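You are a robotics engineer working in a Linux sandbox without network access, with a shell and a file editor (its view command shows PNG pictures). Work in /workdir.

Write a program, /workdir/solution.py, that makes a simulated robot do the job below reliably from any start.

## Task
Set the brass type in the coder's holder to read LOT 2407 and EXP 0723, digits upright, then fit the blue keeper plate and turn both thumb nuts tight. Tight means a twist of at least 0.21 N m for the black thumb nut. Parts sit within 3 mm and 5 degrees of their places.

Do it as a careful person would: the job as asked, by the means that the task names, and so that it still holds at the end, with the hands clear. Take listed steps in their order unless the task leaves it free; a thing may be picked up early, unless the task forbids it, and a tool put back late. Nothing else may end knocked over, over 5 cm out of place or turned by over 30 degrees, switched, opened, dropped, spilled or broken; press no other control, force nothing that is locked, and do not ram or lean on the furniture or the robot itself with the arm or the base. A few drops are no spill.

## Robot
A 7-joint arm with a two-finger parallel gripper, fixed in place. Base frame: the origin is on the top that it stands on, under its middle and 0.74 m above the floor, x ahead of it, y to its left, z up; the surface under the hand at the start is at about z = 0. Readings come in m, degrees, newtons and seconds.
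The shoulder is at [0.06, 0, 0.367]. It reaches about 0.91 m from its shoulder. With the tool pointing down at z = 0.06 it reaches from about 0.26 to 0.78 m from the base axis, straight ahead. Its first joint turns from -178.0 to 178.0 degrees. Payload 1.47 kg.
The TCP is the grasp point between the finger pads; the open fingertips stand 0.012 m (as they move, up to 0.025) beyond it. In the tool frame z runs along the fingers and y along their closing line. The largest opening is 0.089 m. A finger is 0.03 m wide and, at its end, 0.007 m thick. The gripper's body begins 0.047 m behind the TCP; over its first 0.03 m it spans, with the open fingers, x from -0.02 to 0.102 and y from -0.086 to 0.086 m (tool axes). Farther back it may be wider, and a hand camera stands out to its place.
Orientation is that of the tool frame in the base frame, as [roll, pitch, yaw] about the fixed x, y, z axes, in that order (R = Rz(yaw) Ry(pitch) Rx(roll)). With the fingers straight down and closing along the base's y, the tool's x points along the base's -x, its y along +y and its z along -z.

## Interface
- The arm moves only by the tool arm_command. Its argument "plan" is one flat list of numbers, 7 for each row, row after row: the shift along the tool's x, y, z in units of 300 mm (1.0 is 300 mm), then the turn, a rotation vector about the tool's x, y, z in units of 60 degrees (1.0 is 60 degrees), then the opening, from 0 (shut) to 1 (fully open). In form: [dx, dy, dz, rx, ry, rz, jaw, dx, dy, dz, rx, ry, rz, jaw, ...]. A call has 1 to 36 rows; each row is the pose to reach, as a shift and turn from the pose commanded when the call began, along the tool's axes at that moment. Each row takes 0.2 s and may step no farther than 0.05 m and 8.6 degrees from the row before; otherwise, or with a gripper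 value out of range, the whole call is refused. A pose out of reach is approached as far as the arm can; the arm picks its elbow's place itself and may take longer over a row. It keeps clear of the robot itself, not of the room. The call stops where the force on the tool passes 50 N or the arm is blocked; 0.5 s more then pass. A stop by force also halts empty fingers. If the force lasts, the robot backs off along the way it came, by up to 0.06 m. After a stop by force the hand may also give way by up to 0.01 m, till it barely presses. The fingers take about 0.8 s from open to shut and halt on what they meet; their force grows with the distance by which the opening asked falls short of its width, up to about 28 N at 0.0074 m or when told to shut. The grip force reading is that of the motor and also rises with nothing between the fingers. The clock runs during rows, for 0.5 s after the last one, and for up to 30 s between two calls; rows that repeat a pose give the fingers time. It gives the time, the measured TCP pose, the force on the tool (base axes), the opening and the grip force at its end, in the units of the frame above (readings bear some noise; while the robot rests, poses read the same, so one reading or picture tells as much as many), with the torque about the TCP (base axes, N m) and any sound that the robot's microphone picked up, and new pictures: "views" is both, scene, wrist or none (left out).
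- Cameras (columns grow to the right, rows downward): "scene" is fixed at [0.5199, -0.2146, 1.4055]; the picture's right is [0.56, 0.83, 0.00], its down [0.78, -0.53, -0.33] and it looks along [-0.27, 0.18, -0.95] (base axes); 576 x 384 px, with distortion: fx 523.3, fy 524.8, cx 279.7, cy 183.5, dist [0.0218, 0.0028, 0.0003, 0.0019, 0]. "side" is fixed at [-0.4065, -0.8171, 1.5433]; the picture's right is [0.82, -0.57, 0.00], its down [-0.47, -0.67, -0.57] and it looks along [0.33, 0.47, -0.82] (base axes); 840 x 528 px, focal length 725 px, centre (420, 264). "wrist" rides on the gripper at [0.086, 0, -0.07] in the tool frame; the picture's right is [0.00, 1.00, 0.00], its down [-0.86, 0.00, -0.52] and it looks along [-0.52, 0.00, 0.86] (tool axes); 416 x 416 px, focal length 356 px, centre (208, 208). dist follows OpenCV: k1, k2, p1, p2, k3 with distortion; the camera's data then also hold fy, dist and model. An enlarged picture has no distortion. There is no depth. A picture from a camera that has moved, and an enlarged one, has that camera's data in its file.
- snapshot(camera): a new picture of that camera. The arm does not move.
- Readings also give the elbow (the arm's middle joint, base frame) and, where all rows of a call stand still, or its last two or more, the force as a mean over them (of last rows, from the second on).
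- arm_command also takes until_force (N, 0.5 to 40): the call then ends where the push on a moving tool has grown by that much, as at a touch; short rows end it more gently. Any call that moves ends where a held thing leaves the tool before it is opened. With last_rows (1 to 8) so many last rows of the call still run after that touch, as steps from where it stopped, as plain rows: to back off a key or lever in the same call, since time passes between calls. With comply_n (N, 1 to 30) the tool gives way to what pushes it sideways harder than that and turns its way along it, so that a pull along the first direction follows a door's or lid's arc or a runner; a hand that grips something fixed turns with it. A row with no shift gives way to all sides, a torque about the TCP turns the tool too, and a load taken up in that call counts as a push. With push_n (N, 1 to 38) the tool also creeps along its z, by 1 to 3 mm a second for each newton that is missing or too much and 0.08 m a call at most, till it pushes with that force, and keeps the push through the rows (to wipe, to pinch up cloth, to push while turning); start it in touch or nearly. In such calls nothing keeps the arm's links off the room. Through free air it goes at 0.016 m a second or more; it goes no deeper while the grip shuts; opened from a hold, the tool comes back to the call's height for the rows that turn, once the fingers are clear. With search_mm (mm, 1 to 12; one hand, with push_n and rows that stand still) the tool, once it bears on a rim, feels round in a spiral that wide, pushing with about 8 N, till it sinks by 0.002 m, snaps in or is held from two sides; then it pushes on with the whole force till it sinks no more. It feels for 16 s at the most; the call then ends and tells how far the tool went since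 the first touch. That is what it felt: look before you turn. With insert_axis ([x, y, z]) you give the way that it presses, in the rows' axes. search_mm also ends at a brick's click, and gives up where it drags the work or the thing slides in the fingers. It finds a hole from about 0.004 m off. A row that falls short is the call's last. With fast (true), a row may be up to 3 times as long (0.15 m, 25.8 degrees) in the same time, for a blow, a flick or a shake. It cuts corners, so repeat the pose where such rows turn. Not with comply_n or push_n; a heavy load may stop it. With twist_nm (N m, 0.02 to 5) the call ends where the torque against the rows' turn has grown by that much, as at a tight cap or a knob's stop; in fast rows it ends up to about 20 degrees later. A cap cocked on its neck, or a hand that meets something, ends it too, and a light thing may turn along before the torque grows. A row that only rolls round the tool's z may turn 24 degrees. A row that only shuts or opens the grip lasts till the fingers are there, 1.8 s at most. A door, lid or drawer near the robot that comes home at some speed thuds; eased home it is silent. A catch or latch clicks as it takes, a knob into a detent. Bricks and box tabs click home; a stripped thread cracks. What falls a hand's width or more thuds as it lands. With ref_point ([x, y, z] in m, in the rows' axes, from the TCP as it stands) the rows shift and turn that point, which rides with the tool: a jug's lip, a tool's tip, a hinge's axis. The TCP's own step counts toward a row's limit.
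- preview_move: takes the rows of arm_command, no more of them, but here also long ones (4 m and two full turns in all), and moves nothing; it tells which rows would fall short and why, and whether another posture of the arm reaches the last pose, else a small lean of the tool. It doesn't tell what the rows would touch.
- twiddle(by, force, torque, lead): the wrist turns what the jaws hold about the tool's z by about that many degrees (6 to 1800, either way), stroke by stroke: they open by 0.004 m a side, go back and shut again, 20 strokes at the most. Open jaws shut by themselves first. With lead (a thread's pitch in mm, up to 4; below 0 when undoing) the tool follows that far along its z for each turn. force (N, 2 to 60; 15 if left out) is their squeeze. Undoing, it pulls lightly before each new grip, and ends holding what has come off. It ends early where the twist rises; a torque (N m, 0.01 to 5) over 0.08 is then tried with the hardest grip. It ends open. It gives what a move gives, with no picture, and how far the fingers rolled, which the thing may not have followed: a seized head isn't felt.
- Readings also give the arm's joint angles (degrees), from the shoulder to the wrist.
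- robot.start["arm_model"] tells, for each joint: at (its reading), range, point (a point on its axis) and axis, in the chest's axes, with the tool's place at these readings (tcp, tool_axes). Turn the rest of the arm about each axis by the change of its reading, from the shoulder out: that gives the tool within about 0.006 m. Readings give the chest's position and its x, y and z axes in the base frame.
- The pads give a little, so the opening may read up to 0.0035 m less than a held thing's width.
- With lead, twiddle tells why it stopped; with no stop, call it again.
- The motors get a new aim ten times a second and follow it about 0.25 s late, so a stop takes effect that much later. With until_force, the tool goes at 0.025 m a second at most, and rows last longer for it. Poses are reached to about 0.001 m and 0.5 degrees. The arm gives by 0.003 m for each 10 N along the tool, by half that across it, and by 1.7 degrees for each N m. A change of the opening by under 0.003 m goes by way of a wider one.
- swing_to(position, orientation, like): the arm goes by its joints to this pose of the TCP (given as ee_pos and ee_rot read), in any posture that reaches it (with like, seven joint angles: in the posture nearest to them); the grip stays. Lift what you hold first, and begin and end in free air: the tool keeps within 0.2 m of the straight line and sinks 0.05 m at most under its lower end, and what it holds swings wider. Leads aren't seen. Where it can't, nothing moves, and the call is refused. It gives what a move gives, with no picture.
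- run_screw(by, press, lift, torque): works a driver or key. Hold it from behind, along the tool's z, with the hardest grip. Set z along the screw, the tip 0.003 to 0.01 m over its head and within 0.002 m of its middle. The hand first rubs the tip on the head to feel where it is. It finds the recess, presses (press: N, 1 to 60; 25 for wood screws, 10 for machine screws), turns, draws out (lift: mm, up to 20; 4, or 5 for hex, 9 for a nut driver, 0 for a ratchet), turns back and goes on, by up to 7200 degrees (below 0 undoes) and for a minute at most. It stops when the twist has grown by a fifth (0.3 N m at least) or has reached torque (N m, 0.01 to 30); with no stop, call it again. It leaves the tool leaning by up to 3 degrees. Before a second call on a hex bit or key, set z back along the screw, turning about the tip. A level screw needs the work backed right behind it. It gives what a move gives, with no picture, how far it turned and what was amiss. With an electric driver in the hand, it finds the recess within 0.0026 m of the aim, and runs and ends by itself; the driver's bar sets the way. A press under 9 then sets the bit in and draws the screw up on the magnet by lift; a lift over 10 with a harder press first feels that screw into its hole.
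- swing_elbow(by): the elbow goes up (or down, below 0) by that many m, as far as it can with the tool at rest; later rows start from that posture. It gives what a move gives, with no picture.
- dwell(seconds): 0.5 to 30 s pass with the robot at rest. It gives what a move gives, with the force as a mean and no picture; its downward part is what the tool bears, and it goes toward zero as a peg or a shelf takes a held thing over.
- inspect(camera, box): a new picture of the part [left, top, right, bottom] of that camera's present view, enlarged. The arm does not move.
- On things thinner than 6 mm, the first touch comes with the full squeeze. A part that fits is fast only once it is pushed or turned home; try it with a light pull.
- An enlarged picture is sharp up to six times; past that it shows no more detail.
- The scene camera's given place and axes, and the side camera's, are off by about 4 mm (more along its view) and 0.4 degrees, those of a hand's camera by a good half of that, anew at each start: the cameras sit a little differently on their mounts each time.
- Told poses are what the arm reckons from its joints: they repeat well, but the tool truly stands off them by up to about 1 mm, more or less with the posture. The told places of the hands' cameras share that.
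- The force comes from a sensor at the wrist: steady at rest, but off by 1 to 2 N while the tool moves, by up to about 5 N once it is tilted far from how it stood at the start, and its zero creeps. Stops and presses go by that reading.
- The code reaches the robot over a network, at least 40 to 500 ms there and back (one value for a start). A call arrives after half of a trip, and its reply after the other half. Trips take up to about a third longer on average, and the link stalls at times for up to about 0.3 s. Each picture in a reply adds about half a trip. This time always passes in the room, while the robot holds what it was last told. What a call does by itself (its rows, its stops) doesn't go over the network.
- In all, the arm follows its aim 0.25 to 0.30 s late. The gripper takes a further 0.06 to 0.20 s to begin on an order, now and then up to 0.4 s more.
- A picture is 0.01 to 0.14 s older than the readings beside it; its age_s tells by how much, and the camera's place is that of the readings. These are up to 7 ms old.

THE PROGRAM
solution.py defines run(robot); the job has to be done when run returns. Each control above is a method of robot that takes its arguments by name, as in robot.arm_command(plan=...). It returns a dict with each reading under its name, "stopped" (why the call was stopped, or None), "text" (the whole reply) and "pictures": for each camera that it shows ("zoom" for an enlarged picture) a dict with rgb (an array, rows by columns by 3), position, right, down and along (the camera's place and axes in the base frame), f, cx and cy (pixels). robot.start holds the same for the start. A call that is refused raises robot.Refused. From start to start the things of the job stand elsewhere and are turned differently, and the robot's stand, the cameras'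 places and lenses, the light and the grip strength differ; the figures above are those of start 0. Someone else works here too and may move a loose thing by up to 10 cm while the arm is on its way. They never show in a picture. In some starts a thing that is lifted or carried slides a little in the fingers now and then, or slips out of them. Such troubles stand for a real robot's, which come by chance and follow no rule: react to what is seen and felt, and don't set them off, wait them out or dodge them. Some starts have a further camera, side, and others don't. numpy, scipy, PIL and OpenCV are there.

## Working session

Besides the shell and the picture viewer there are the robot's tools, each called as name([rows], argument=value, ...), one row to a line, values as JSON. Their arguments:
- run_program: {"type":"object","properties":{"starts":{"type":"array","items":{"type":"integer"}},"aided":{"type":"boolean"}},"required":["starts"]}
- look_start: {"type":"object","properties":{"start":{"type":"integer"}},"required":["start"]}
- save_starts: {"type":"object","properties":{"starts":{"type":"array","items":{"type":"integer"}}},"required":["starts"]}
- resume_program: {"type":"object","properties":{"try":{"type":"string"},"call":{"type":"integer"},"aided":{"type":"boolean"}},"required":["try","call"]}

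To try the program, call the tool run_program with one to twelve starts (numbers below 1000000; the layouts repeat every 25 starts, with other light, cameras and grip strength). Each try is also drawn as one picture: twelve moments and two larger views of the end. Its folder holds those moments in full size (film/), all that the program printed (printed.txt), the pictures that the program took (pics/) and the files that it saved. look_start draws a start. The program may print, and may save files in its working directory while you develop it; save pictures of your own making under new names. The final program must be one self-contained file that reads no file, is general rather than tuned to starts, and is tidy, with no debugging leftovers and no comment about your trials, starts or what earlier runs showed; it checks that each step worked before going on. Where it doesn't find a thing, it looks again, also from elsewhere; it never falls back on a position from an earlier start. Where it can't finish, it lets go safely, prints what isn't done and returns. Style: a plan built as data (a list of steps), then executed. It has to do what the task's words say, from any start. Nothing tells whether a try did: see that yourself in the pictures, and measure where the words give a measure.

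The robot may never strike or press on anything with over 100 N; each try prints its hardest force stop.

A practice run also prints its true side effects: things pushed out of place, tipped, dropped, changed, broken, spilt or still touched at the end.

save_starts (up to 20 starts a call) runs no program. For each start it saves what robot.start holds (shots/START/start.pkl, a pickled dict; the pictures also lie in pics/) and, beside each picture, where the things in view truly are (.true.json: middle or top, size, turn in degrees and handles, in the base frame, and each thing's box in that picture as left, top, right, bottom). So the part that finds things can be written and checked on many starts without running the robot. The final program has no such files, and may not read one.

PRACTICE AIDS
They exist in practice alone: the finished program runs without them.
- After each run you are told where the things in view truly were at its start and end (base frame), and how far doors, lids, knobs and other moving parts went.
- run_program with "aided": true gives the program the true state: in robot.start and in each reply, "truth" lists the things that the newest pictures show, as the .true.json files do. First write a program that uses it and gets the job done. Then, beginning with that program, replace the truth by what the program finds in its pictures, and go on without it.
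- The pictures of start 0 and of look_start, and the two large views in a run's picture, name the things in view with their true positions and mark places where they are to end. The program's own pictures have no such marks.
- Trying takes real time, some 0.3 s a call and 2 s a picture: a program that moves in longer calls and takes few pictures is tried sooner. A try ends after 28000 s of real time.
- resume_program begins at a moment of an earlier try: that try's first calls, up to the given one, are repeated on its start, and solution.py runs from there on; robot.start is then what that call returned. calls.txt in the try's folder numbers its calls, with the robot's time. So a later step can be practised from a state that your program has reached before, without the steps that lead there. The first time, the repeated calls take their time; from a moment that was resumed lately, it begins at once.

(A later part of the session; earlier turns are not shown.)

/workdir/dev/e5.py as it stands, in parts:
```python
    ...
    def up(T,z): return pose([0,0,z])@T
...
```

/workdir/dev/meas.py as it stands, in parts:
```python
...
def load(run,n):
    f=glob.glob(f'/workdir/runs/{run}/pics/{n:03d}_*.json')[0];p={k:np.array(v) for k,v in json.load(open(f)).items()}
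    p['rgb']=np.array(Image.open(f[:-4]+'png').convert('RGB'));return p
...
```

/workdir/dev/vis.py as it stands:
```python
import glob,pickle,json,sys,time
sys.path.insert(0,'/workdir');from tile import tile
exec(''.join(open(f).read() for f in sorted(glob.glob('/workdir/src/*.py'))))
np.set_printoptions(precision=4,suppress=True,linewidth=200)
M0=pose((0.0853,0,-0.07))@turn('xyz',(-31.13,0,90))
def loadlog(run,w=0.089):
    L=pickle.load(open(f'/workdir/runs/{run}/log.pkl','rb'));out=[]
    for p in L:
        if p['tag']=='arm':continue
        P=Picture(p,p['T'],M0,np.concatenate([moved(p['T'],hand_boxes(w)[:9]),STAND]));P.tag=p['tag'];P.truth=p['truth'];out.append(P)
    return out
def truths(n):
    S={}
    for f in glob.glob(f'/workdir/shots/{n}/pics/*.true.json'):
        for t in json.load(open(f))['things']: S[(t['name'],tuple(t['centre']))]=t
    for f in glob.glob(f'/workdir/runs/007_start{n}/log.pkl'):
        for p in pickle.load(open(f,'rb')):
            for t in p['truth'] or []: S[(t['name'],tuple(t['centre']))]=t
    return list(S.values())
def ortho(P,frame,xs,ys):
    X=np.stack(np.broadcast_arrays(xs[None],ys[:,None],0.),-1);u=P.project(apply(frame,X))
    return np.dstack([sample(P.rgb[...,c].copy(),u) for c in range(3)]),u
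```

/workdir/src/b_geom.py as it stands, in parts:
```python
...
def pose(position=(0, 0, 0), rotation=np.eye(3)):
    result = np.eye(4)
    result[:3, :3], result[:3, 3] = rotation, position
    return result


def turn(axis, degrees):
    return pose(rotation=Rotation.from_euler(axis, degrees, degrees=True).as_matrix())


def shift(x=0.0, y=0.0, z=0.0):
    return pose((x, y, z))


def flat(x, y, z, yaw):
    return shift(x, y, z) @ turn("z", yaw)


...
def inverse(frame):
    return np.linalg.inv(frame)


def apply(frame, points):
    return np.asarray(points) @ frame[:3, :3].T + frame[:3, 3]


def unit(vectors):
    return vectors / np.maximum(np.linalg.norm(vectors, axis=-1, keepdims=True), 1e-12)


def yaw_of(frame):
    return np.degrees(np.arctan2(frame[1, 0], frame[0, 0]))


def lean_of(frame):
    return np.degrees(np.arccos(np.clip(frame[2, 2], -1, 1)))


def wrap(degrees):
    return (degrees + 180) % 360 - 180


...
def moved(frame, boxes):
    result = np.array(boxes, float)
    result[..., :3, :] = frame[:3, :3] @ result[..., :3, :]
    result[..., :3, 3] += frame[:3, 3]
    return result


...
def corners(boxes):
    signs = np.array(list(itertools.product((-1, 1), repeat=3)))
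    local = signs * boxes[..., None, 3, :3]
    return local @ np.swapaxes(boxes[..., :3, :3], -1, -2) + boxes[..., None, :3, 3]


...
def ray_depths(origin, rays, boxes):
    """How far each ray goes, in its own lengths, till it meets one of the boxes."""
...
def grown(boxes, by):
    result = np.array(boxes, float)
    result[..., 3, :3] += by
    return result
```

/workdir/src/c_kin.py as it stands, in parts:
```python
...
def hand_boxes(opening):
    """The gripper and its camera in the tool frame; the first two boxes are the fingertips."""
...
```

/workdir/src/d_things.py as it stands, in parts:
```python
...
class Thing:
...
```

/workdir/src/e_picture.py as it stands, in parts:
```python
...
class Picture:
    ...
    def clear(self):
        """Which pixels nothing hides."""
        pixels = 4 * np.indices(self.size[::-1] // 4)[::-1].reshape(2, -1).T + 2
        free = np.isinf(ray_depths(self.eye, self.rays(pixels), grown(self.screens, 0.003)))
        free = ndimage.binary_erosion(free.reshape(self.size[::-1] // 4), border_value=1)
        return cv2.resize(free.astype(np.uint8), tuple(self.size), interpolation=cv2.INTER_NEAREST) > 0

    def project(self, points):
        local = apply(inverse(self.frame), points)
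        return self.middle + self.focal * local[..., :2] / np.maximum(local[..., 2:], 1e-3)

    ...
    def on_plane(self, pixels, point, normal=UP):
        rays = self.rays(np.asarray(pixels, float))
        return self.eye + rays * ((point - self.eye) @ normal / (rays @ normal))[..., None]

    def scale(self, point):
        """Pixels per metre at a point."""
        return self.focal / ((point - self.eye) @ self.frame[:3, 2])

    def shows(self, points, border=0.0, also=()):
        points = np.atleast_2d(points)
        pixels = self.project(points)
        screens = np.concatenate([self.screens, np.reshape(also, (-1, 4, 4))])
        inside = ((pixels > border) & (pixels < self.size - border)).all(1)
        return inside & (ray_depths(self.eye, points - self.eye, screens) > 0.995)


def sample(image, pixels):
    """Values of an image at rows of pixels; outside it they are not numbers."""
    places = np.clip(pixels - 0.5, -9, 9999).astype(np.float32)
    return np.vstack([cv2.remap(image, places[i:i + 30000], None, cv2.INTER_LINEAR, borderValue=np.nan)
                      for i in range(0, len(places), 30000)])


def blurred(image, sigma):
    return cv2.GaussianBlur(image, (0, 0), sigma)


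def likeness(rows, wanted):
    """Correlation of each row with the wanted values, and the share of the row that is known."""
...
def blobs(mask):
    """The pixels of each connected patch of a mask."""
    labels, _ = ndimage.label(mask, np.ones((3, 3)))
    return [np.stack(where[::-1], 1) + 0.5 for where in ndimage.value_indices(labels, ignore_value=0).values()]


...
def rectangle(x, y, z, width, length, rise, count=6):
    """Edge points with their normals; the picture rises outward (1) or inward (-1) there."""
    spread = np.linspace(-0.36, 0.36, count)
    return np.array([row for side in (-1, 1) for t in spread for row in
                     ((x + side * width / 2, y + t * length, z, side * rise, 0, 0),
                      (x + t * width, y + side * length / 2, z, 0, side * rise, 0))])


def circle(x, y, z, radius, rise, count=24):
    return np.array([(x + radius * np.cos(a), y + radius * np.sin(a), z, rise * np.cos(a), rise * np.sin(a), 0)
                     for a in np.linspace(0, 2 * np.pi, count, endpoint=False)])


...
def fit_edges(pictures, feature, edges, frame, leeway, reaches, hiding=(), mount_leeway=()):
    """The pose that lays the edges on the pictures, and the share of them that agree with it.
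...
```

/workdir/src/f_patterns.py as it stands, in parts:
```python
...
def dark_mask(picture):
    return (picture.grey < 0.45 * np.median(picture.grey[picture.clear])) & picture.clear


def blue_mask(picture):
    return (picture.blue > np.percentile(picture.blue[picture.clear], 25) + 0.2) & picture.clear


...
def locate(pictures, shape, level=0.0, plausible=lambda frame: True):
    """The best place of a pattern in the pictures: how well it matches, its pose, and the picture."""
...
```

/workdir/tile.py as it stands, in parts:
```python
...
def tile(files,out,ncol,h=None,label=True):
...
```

View /workdir/pics/t.png

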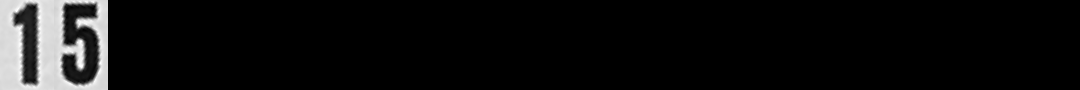

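```bash
cd /workdir && python3 - <<'E'
import pickle,cv2,numpy as np
rows=[r.split('  ') for r in open('dev/digits.txt').read().split('\n')]
D={k:[r[i] for r in rows] for i,k in enumerate((0,2,3,4,7))}
for k,o in zip((1,5),pickle.load(open('dev/sp.pkl','rb'))):
    b=cv2.resize(o,(9,15),interpolation=cv2.INTER_AREA);D[k]=[''.join('#' if v<.33 else '+' if v<.67 else '.' for v in r) for r in b]
D[6]='''......... ..+###+.. ..#####.. .+##.##+. .+#+.+#+. .+#+..... .+####+.. .+#####.. .+##.##+. .+#+.##+. .+#+.##+. .+##+##.. ..#####.. ...##+... .........'''.split()
D[8]='''......... ..+###+.. ..#####.. .+##.##.. .+#+.##.. .+##.##.. ..#####.. ..#####.. .+##.##+. .+#+.##+. .+#+.##+. .+##+##+. ..#####.. ..+###... .........'''.split()
D[9]=[r[::-1] for r in D[6][::-1]]
open('dev/font.txt','w').write('\n'.join('    '+' '.join(D[k][r] for k in range(10)) for r in range(15)))
E
cat > src/g_small.py <<E

# ------------------------------------------------------------------ reading and measuring

FONT = """
$(cat dev/font.txt)
"""
E
cat >> src/g_small.py <<'E'
GLYPHS = np.array([".+#".index(c) for c in "".join(FONT.split())], float).reshape(15, 10, 9).swapaxes(0, 1)
GLYPH_POINTS = np.array([((column - 4) * 0.0007, 0.00529 - row * 0.00062, 0)
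                         for row in range(15) for column in range(9)])
LABEL_SIDE, BAR_OFFSET = 0.012, 0.00494
LABEL_EDGES = np.vstack([rectangle(0, 0, 0, LABEL_SIDE, LABEL_SIDE, -1, 10),
                         rectangle(0, -BAR_OFFSET, 0, 0.0087, 0.0012, 1, 4)[1::2]])
POCKETS = [shift((place - 1.5) * POCKET_PITCH, side * ROW_OFFSET, POCKET_FLOOR) for side in (1, -1) for place in range(4)]
POCKET_EDGES = np.vstack([rectangle(*pocket[:2, 3], BLOCK_TOP, 0.0152, 0.0212, 1, 4) for pocket in POCKETS])
PLATE_EDGES = np.vstack([rectangle(0, 0, PLATE_THICKNESS, 0.176, 0.08, -1, 20)]
                        + [rectangle(0, y, PLATE_THICKNESS, 0.07, 0.0155, 1) for y in (-ROW_OFFSET, ROW_OFFSET)]
                        + [circle(x, 0, PLATE_THICKNESS, 0.00475, 1, 10) for x in (-STUD_OFFSET, STUD_OFFSET)])
NUT_HOLE_EDGES = circle(0, 0, NUT_HEIGHT, 0.00435, 1, 32)
NUT_RIM_EDGES = circle(0, 0, NUT_HEIGHT, 0.01375, 1, 64)
RESTS = {"type": [np.eye(4), turn("y", 90), turn("x", 96)], "nut": [np.eye(4), turn("x", 180), turn("x", 90)]}


def digit_match(picture, label):
    """The digit that a label at this pose shows, and how well it matches."""
    ink = -sample(picture.white, picture.project(apply(label, GLYPH_POINTS))[None])[0].astype(float)
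    if np.isnan(ink).any():
        return None, -1.0
    matches, _ = likeness(GLYPHS.reshape(10, -1), ink)
    return str(matches.argmax()), matches.max()


def read_labels(picture, point, normals, leeway):
    """Type whose top label shows, near a plane through the point: (digit, pose) for each.

    The red bar under a digit gives the label's place and its way up.
    """
    found = []
    for bar in blobs(picture.red > 0.2):
        guesses = []
        for normal in normals if len(bar) >= 10 else ():
            spread = picture.on_plane(bar, point, normal)
            middle = spread.mean(0)
            sizes, axes = np.linalg.svd(spread - middle, full_matrices=False)[1:]
            if 0.006 < sizes[0] * np.sqrt(12 / len(bar)) < 0.012 and sizes[1] < 0.45 * sizes[0]:
                guesses += [pose(middle, np.column_stack([along, np.cross(normal, along), normal])) @ shift(y=BAR_OFFSET)
                            for along in (axes[0], -axes[0])]
        for guess in sorted(guesses, key=lambda label: -digit_match(picture, label)[1])[:2]:
            label, share = fit_edges([picture], "white", LABEL_EDGES, guess, leeway, (0.0008, 0.0005, 0.0003))
            digit, match = digit_match(picture, label)
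            if share > 0.75 and match > 0.78:
                found.append((digit, label @ shift(z=-TYPE_HEIGHT)))
                break
    return found


def turned_away(picture, edges, frame):
    """Which edges have the wall below them turned away from the camera."""
    outward = edges[:, 3:] @ frame[:3, :3].T
    return (unit(apply(frame, edges[:, :3]) - picture.eye) * outward).sum(1)


def fit_plate(picture, frame, leeway, reaches):
    """The plate's blue outline runs along its lower edge wherever a wall shows."""
    edges = PLATE_EDGES.copy()
    edges[turned_away(picture, edges, frame) > 0, 2] = 0
    return fit_edges([picture], "blue", edges, frame, leeway, reaches, moved(frame, grown(SHAPES["plate"][1:], 0.001)))


def fit_nut(picture, frame, leeway):
    """A nut's pose from its hole and the far side of its rim."""
    tries = [shift(x, y) for x, y in itertools.product(np.arange(-0.01, 0.0105, 0.001), repeat=2)]
    rings = np.vstack([circle(0, 0, NUT_HEIGHT, radius, 1, 12)[:, :3] for radius in (0.002, 0.0033, 0.0056, 0.008)])
    values = sample(blurred(picture.grey, 2), picture.project(np.array([apply(frame @ t, rings) for t in tries])))
    frame = frame @ tries[likeness(values, np.repeat([0.0, 1.0], 24))[0].argmax()]
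    frame, _ = fit_edges([picture], "grey", NUT_HOLE_EDGES, frame, leeway, (0.0015, 0.0006))
    edges = np.vstack([NUT_HOLE_EDGES, NUT_RIM_EDGES[turned_away(picture, NUT_RIM_EDGES, frame) > 0.55]])
    return fit_edges([picture], "grey", edges, frame, leeway, (0.001, 0.0005, 0.0003))


def brass_mask(picture):
    """Pixels that are warmer than their surroundings and than the bench."""
    blue = blurred(picture.blue, 0.8)
    width = int(0.03 * picture.scale(picture.on_plane(picture.size / 2, 0 * UP))) | 1
    around = cv2.morphologyEx(blue, cv2.MORPH_CLOSE, np.ones((width, width), np.uint8))
    return (blue < around - 0.1) & picture.clear


def spots(picture, kind):
    """Places in a picture where there may be a piece of type or a nut."""
    if kind == "type":
        mask = brass_mask(picture)
        warm = blurred(picture.blue, 0.6) < np.percentile(picture.blue[picture.clear], 20) - 0.05
        mask = ndimage.binary_propagation(mask & warm, mask=mask)
    else:
        mask = ndimage.binary_opening(dark_mask(picture) & ~blue_mask(picture), np.ones((3, 3)))
    least, most = (0.00003, 0.003) if kind == "type" else (0.00025, 0.002)
    places = [(picture.on_plane(blob.mean(0), 0.018 * UP), len(blob)) for blob in blobs(mask)]
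    return [place for place, area in places if least < area / picture.scale(place) ** 2 < most]


def resting(kind, rest, place, level):
    """The pose of a thing that rests on a level, with its middle at a place (x, y, yaw)."""
    points = corners(moved(rest, SHAPES[kind])).reshape(-1, 3)
    middle = (points.min(0) + points.max(0)) / 2
    return flat(*place[:2], level - points[:, 2].min(), place[2]) @ shift(*-middle[:2]) @ rest


def fit_outline(picture, kind, near, level):
    """How a piece of type or a nut lies, from its outline alone, and how well that fits."""
    mask = ndimage.binary_fill_holes(ndimage.binary_closing(brass_mask(picture), iterations=2)) \
        if kind == "type" else dark_mask(picture)
    centre, radius = picture.project(near), 0.03 * picture.scale(near)
    patches = [blob for blob in blobs(mask) if np.linalg.norm(blob.mean(0) - centre) < radius]
    if not patches:
        return None, 0.0
    centre = max(patches, key=len).mean(0)
    pixels = centre + radius * np.stack(np.meshgrid(*[np.linspace(-1, 1, 48)] * 2), -1).reshape(-1, 2)
    seen = np.nan_to_num(sample(blurred(mask.astype(np.float32), radius / 48), pixels[None])[0])
    rays = picture.rays(pixels)

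    def overlap(rest, place):
        boxes = moved(resting(kind, rest, place, level), SHAPES[kind])
        body, bright = (boxes, boxes[:0]) if kind == "type" else (boxes[:4], boxes[4:])
        drawn = ray_depths(picture.eye, rays, body) < ray_depths(picture.eye, rays, bright)
        return seen[drawn].sum() / np.maximum(seen, drawn).sum()

    start = picture.on_plane(centre, (level + 0.012) * UP)[:2]
    steps = np.vstack([np.zeros(3), np.eye(3), -np.eye(3)]) * (0.002, 0.002, 8)
    results = []
    for rest in RESTS[kind]:
        places = sorted((np.append(start, yaw) for yaw in range(0, 360, 20)), key=lambda p: -overlap(rest, p))
        for place in places[:3]:
            for size in (1, 1, 1, 0.5, 0.5, 0.5, 0.25, 0.25, 0.25):
                place = max(place + size * steps, key=lambda p: overlap(rest, p))
            results.append((resting(kind, rest, place, level), overlap(rest, place)))
    return max(results, key=lambda result: result[1])
E
cat > dev/t1.py <<'E'
exec(open('/workdir/dev/vis.py').read())
HH={16:(.510,-.192,-45),18:(.224,-.199,-90),3:(.278,-.1525,-90),9:(.443,.054,-135),22:(.273,.2475,-90),5:(.250,-.2755,180)}
names='zero one two three four five six seven eight'.split()
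for n,h in HH.items():
    H=flat(h[0],h[1],0,h[2]);L=loadlog(f'007_start{n}');W=[P for P in L if P.tag=='wide'];T=truths(n)
    F=locate(W,LEAFLET_PATTERN)[1]
    for P in W: P.screens=np.concatenate([P.screens,Thing('leaflet',F).boxes]);del P.clear
    for kind,tn in (('type','brass'),('nut','nut')):
        S=[]
        for P in W:
            for s in spots(P,kind):
                l=apply(inverse(H),s)
                if abs(l[0])<.66 and abs(l[1])<.39 and all(np.linalg.norm(s-o)>.015 for o in S):S.append(s)
        TT=[t for t in T if tn in t['name']]
        print(n,kind,len(S),'truth',len(TT),'missed',[t['centre'] for t in TT if min(np.linalg.norm(s[:2]-t['centre'][:2]) for s in S)>.015],'extra',[apply(inverse(H),s)[:2].round(2).tolist() for s in S if min(np.linalg.norm(s[:2]-t['centre'][:2]) for t in TT)>.015])
    o=[];t0=time.time()
    for P in L:
        if 'brass' in P.tag:
            R=read_labels(P,UP*.037,[UP],(.003,.003,.004,2,2,10));c=P.on_plane(P.size/2,.018*UP)
            t=min([t for t in T if t['name']==P.tag],key=lambda t:np.linalg.norm(c[:2]-t['centre'][:2]))
            r=[r for r in R if np.linalg.norm(r[1][:2,3]-t['centre'][:2])<.015]
            o.append(f"{names.index(P.tag.split()[-1])}:"+(f"{r[0][0]} {digit_match(P,r[0][1]@shift(z=.036))[1]:.2f} z{r[0][1][2,3]*1e3:.0f} y{wrap(yaw_of(r[0][1])-t['yaw']):.0f}" if r else 'NONE'))
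            if not r:
                F,q=fit_outline(P,'type',c,0);o.append(f'outline {q:.2f} lean {lean_of(F):.0f} {F[:3,2]} {t}')
        if 'nut' in P.tag:
            c=P.on_plane(P.size/2,.01*UP);t=min([t for t in T if t['name']==P.tag],key=lambda t:np.linalg.norm(c[:2]-t['centre'][:2]))
            F,q=fit_outline(P,'nut',np.array(t['centre']),0);o.append(f"nut {q:.2f} lean {lean_of(F):.0f} {((F[:2,3]-t['centre'][:2])*1e3).round()}" if q else 'nut NONE')
    print('  ',' | '.join(o),round(time.time()-t0,1))
E
python3 -W ignore dev/t1.py
```

```text
16 type 12 truth 12 missed [] extra []
16 nut 4 truth 2 missed [] extra [[-0.07, -0.04], [-0.09, 0.0]]
   nut 0.91 lean 0 [0. 2.] | nut 0.90 lean 0 [1. 2.] | 2:2 0.98 z1 y0 | 2:2 0.98 z2 y-1 | 4:4 0.98 z2 y-0 | 7:7 0.98 z1 y0 | 0:NONE | outline 0.90 lean 96 [-0.8245  0.5561 -0.1045] {'name': 'brass number zero', 'centre': [0.22, 0.135, 0.01], 'size': [0.014, 0.02, 0.036], 'yaw': -125.0, 'tilt': 99, 'foot_top_z': [-0.003, 0.022]} | 0:0 0.95 z3 y1 | 3:3 0.98 z2 y0 | 7:7 0.97 z2 y-0 2.9
18 type 13 truth 8 missed [] extra [[-0.22, 0.01], [-0.26, 0.06], [-0.08, 0.0], [-0.22, -0.05], [-0.26, -0.04]]
18 nut 11 truth 2 missed [] extra [[-0.03, -0.02], [-0.01, -0.02], [0.01, -0.02], [-0.03, 0.03], [0.03, -0.02], [-0.01, 0.02], [0.01, 0.03], [0.03, 0.03], [-0.3, -0.09]]
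   nut 0.90 lean 0 [ 4. -0.] | nut 0.91 lean 0 [ 3. -0.] | 7:7 0.98 z3 y-0 | 3:3 0.94 z8 y0 | 0:0 0.96 z7 y0 | 0:0 0.97 z4 y-0 | 2:2 0.98 z3 y-0 | 7:7 0.96 z6 y-0 | 2:2 0.98 z6 y1 | 4:4 0.95 z10 y-0 2.5
3 type 13 truth 8 missed [] extra [[-0.23, 0.04], [-0.28, -0.01], [-0.23, -0.01], [-0.29, 0.09]]
3 nut 13 truth 2 missed [] extra [[-0.01, -0.02], [0.02, -0.03], [-0.03, -0.03], [0.01, -0.03], [-0.03, 0.02], [-0.01, 0.02], [0.01, 0.02], [0.03, 0.02], [-0.25, -0.14], [-0.09, -0.0], [-0.22, -0.14]]Traceback (most recent call last):
  File "/workdir/dev/t1.py", line 24, in <module>
    F,q=fit_outline(P,'type',c,0);o.append(f'outline {q:.2f} lean {lean_of(F):.0f} {F[:3,2]} {t}')
                                                                   ~~~~~~~^^^
  File "<string>", line 62, in lean_of
TypeError: 'NoneType' object is not subscriptable
```

```bash
cd /workdir
sed -i "s/o.append(f'outline {q:.2f} lean {lean_of(F):.0f} {F\[:3,2\]} {t}')/o.append(f'outline {q:.2f} {lean_of(F) if q else 0:.0f} {t[\"centre\"]} {t[\"tilt\"]}')/; s/,'extra',.*$/)/" dev/t1.py && python3 -W ignore dev/t1.py | tail -12 | cut -c1-330
cat > dev/t2.py <<'E'
exec(open('/workdir/dev/vis.py').read())
L=loadlog('008_start1')
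def scr(P,w): P.screens=moved(P.tool,hand_boxes(w)[:9]);return P
def show(tag,P,F,q=''):
    D=inverse(P.tool)@F;print(tag,'world',F[:3,3]*1e3,round(yaw_of(F),1),'lean',round(lean_of(F),1),'tool',(D[:3,3]*1e3).round(2),Rotation.from_matrix((D@turn('x',180))[:3,:3]).as_rotvec(degrees=True).round(1),q)
for i,w in ((0,.03),(1,.014),(3,.014),(4,.014),(5,.028)):
    P=scr(L[i],w);pt=apply(P.tool,(0,0,.01)) if w<.02 else UP*(.036 if i==0 else .05)
    for d,F in read_labels(P,pt,[UP],(.003,.003,.003,4,4,4)):show(f'type{i} {d}',P,F)
for P in loadlog('010_start1'):
    for d,F in read_labels(scr(P,.014),apply(P.tool,(0,0,.012)),[UP],(.003,.003,.003,4,4,4)):show(f'type {d}',P,F)
for i,w,F in ((6,.028,flat(.765,-.407,0,-42)),(7,.012,None),(8,.012,None),(10,.028,flat(.584,-.194,.03,-45))):
    P=scr(L[i],w)
    if F is None:F=P.tool@inverse(shift(z=.02)@turn('x',180)@turn('y',25)@shift(z=-.022))
    show('plate',P,*fit_plate(P,F,(.004,.004,.004,3,3,3),(.005,.003,.0015,.001)))
for i in (11,12,13,14,15,16):
    P=scr(L[i],.03 if i<14 else .045);show('nut',P,*fit_nut(P,P.tool@shift(z=.0305)@turn('x',180),(.003,.003,.003,4,4,.1)))
E
python3 -W ignore dev/t2.py
```

```text
3 type 13 truth 8 missed []
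3 nut 13 truth 2 missed []
   0:NONE | outline 0.10 90 [0.42, -0.168, 0.018] 0 | 2:NONE | outline 0.10 90 [0.169, 0.023, 0.018] 0 | 7:NONE | outline 0.00 0 [0.156, -0.044, 0.018] 0 | nut 0.91 lean 0 [ 0. -3.] | nut 0.92 lean 0 [ 0. -2.] | 0:0 0.98 z2 y-0 | 7:7 0.91 z6 y-0 | 2:2 0.93 z6 y-1 | 3:3 0.97 z7 y1 | 4:4 0.96 z9 y-0 3.1
9 type 12 truth 8 missed []
9 nut 5 truth 2 missed []
   nut 0.85 lean 90 [ 8. -7.] | nut 0.92 lean 0 [ 2. -3.] | 0:0 0.95 z2 y1 | 0:0 0.94 z2 y1 | 2:2 0.97 z3 y1 | 3:3 0.92 z5 y0 | 4:4 0.97 z1 y0 | 7:7 0.97 z1 y1 | 7:7 0.95 z3 y0 | 2:2 0.97 z1 y1 2.5
22 type 11 truth 12 missed [[0.142, 0.507, 0.022]]
22 nut 13 truth 2 missed []
   0:0 0.97 z3 y0 | 2:2 0.80 z7 y-1 | 7:7 0.95 z6 y-1 | nut NONE | 0:0 0.95 z1 y0 | 2:2 0.90 z5 y-1 | 3:3 0.97 z2 y-1 | 4:4 0.98 z1 y0 | 7:7 0.84 z5 y-0 | nut 0.90 lean 0 [-3.  0.] 1.6
5 type 13 truth 12 missed []
5 nut 8 truth 2 missed []
   4:4 0.96 z1 y-0 | nut NONE | nut 0.87 lean 0 [-1. -5.] | 0:0 0.82 z6 y-1 | 2:2 0.98 z1 y-0 | 3:3 0.97 z1 y0 | 7:7 0.96 z1 y-0 | 0:0 0.97 z1 y-1 | 2:2 0.86 z3 y0 | 7:7 0.88 z5 y-0 1.4
type0 7 world [ 447.5825 -260.4343    0.6628] 62.4 lean 0.6 tool [ -8.68   0.74 105.61] [ 0.6 -0.4  0.8] 
type1 7 world [ 448.5242 -258.2315   81.6712] 63.0 lean 0.8 tool [-6.04  2.04 44.12] [-0.8  0.4 -0.1] 
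type3 7 world [ 619.4486 -196.6143   32.6938] -45.0 lean 3.7 tool [-8.09  1.72 46.31] [-0.3 -3.7  0.2] 
type4 7 world [ 619.1169 -196.288    31.5332] -45.2 lean 3.7 tool [-8.12  1.37 46.38] [ 0.2 -3.6  0.4] 
type5 7 world [ 619.584  -198.4357   18.6121] -44.9 lean 1.4 tool [ -5.02   2.99 119.1 ] [-0.4  1.4  0.1] 
type 7 world [ 615.7348 -194.4996   14.8851] -45.0 lean 4.8 tool [-10.78   1.88  47.81] [-0.5 -5.1  0.1] 
type 7 world [ 617.1114 -195.5718   14.7583] -45.2 lean 1.8 tool [-9.22  1.22 47.94] [ 0.6 -1.9  0.3] 
type 7 world [ 615.7262 -194.9163   14.926 ] -45.5 lean 5.0 tool [-10.71   1.56  47.79] [ 0.  -4.9  0.5] 
type 7 world [ 615.6317 -194.806    14.8123] -46.0 lean 4.1 tool [-10.55   1.58  47.79] [ 0.  -4.6  0.1] 
plate world [ 763.0742 -406.8488   -0.1989] -41.7 lean 0.3 tool [-42.89  -0.13 112.04] [  0.1 -24.7  -0.5] 0.8429752066115702
plate world [ 763.1592 -407.4691   91.1064] -42.4 lean 0.3 tool [-9.35  1.67 39.37] [ -0.4 -25.6   0.2] 0.9879518072289156
plate world [ 582.6604 -193.9353   54.1304] -44.9 lean 0.5 tool [-9.72  1.72 39.22] [  0.2 -24.6   0.3] 0.7831325301204819
plate world [ 581.9911 -193.5618   32.647 ] -45.4 lean 2.3 tool [-65.12   3.02 157.13] [  0.7 -22.9   0.9] 0.7751937984496124
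nut world [ 548.3156 -487.6759  101.6092] -44.6 lean 0.7 tool [-0.58  1.76 28.99] [-0.6  0.  -0. ] 1.0
nut world [ 634.4215 -243.635    51.7563] -44.6 lean 0.8 tool [-0.68  1.79 29.05] [-0.7 -0.1 -0. ] 0.84
nut world [ 635.1116 -244.0092   46.1406] -44.6 lean 0.8 tool [-0.85  1.78 29.16] [-0.6 -0.2  0. ] 0.86
nut world [ 632.3932 -245.1155   42.2505] -45.0 lean 0.2 tool [-2.22  1.66 29.14] [ 0.  -0.3  0. ] 0.86
nut world [ 631.9145 -244.9855   39.667 ] -45.4 lean 0.4 tool [-2.49  1.58 29.44] [ 0.6 -0.6 -0. ] 0.88
nut world [ 631.9591 -245.2399   37.1171] -45.3 lean 0.3 tool [-0.89  1.58 29.11] [ 0.7 -0.4 -0. ] 0.92
```

```bash
cd /workdir
python3 -W ignore - <<'E'
exec(open('/workdir/dev/vis.py').read())
ims=[]
for n,idx in ((3,(0,1,2)),(22,(1,8)),(5,(3,8)),(9,(0,))):
    Z=[P for P in loadlog(f'007_start{n}') if 'brass' in P.tag or 'nut' in P.tag]
    for i in idx:
        P=Z[i];im=P.rgb.astype('u1').copy()
        print(n,i,P.tag,P.focal,P.red.max().round(2),[len(b) for b in blobs(P.red>.2)],P.clear.mean().round(2))
        R=read_labels(P,UP*.037,[UP],(.003,.003,.004,2,2,10))
        im=cv2.resize(im,None,fx=2,fy=2,interpolation=cv2.INTER_CUBIC)
        for d,F in R:
            for u in P.project(apply(F@shift(z=.036),LABEL_EDGES[:,:3])):im[int(u[1]*2),int(u[0]*2)]=0,255,0
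        ims.append(im[266:566,266:566] if n!=3 and n!=9 else im[::2,::2])
tile(ims,'pics/t.png',4,300)
E
```

```text
3 0 brass number zero 2118.4 -0.02 [] 0.98
3 1 brass number two 2118.4 -0.02 [] 0.94
3 2 brass number seven 2118.4 -0.05 [] 0.78
22 1 brass number two 2118.4 0.39 [96, 92, 93, 82] 1.0
22 8 brass number seven 2118.4 0.41 [88, 65] 1.0
5 3 brass number zero 2118.4 0.51 [104, 112, 104] 1.0Traceback (most recent call last):
  File "<stdin>", line 11, in <module>
IndexError: index 840 is out of bounds for axis 1 with size 832
```

View /workdir/pics/t.png

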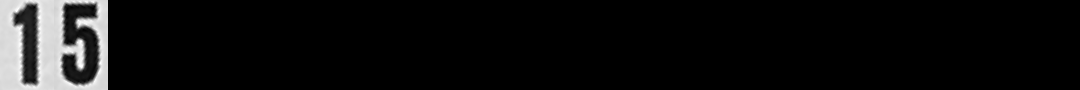

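```bash
cd /workdir && python3 -W ignore - <<'E'
exec(open('/workdir/dev/vis.py').read())
ims=[]
for n,idx in ((3,(0,1,2)),(22,(1,8)),(5,(3,7)),(9,(0,))):
    Z=[P for P in loadlog(f'007_start{n}') if 'brass' in P.tag or 'nut' in P.tag]
    for i in idx:
        P=Z[i];im=P.rgb.astype('u1').copy()
        R=read_labels(P,UP*.037,[UP],(.003,.003,.004,2,2,10))
        im=cv2.resize(im,None,fx=2,fy=2,interpolation=cv2.INTER_CUBIC)
        for d,F in R:
            for u in np.clip(P.project(apply(F@shift(z=.036),LABEL_EDGES[:,:3])),0,415):im[int(u[1]*2),int(u[0]*2)]=0,255,0
        ims.append(im[266:566,266:566] if n!=3 and n!=9 else im[::2,::2])
tile(ims,'pics/t.png',4,280)
E
```

```text
(no output)
```

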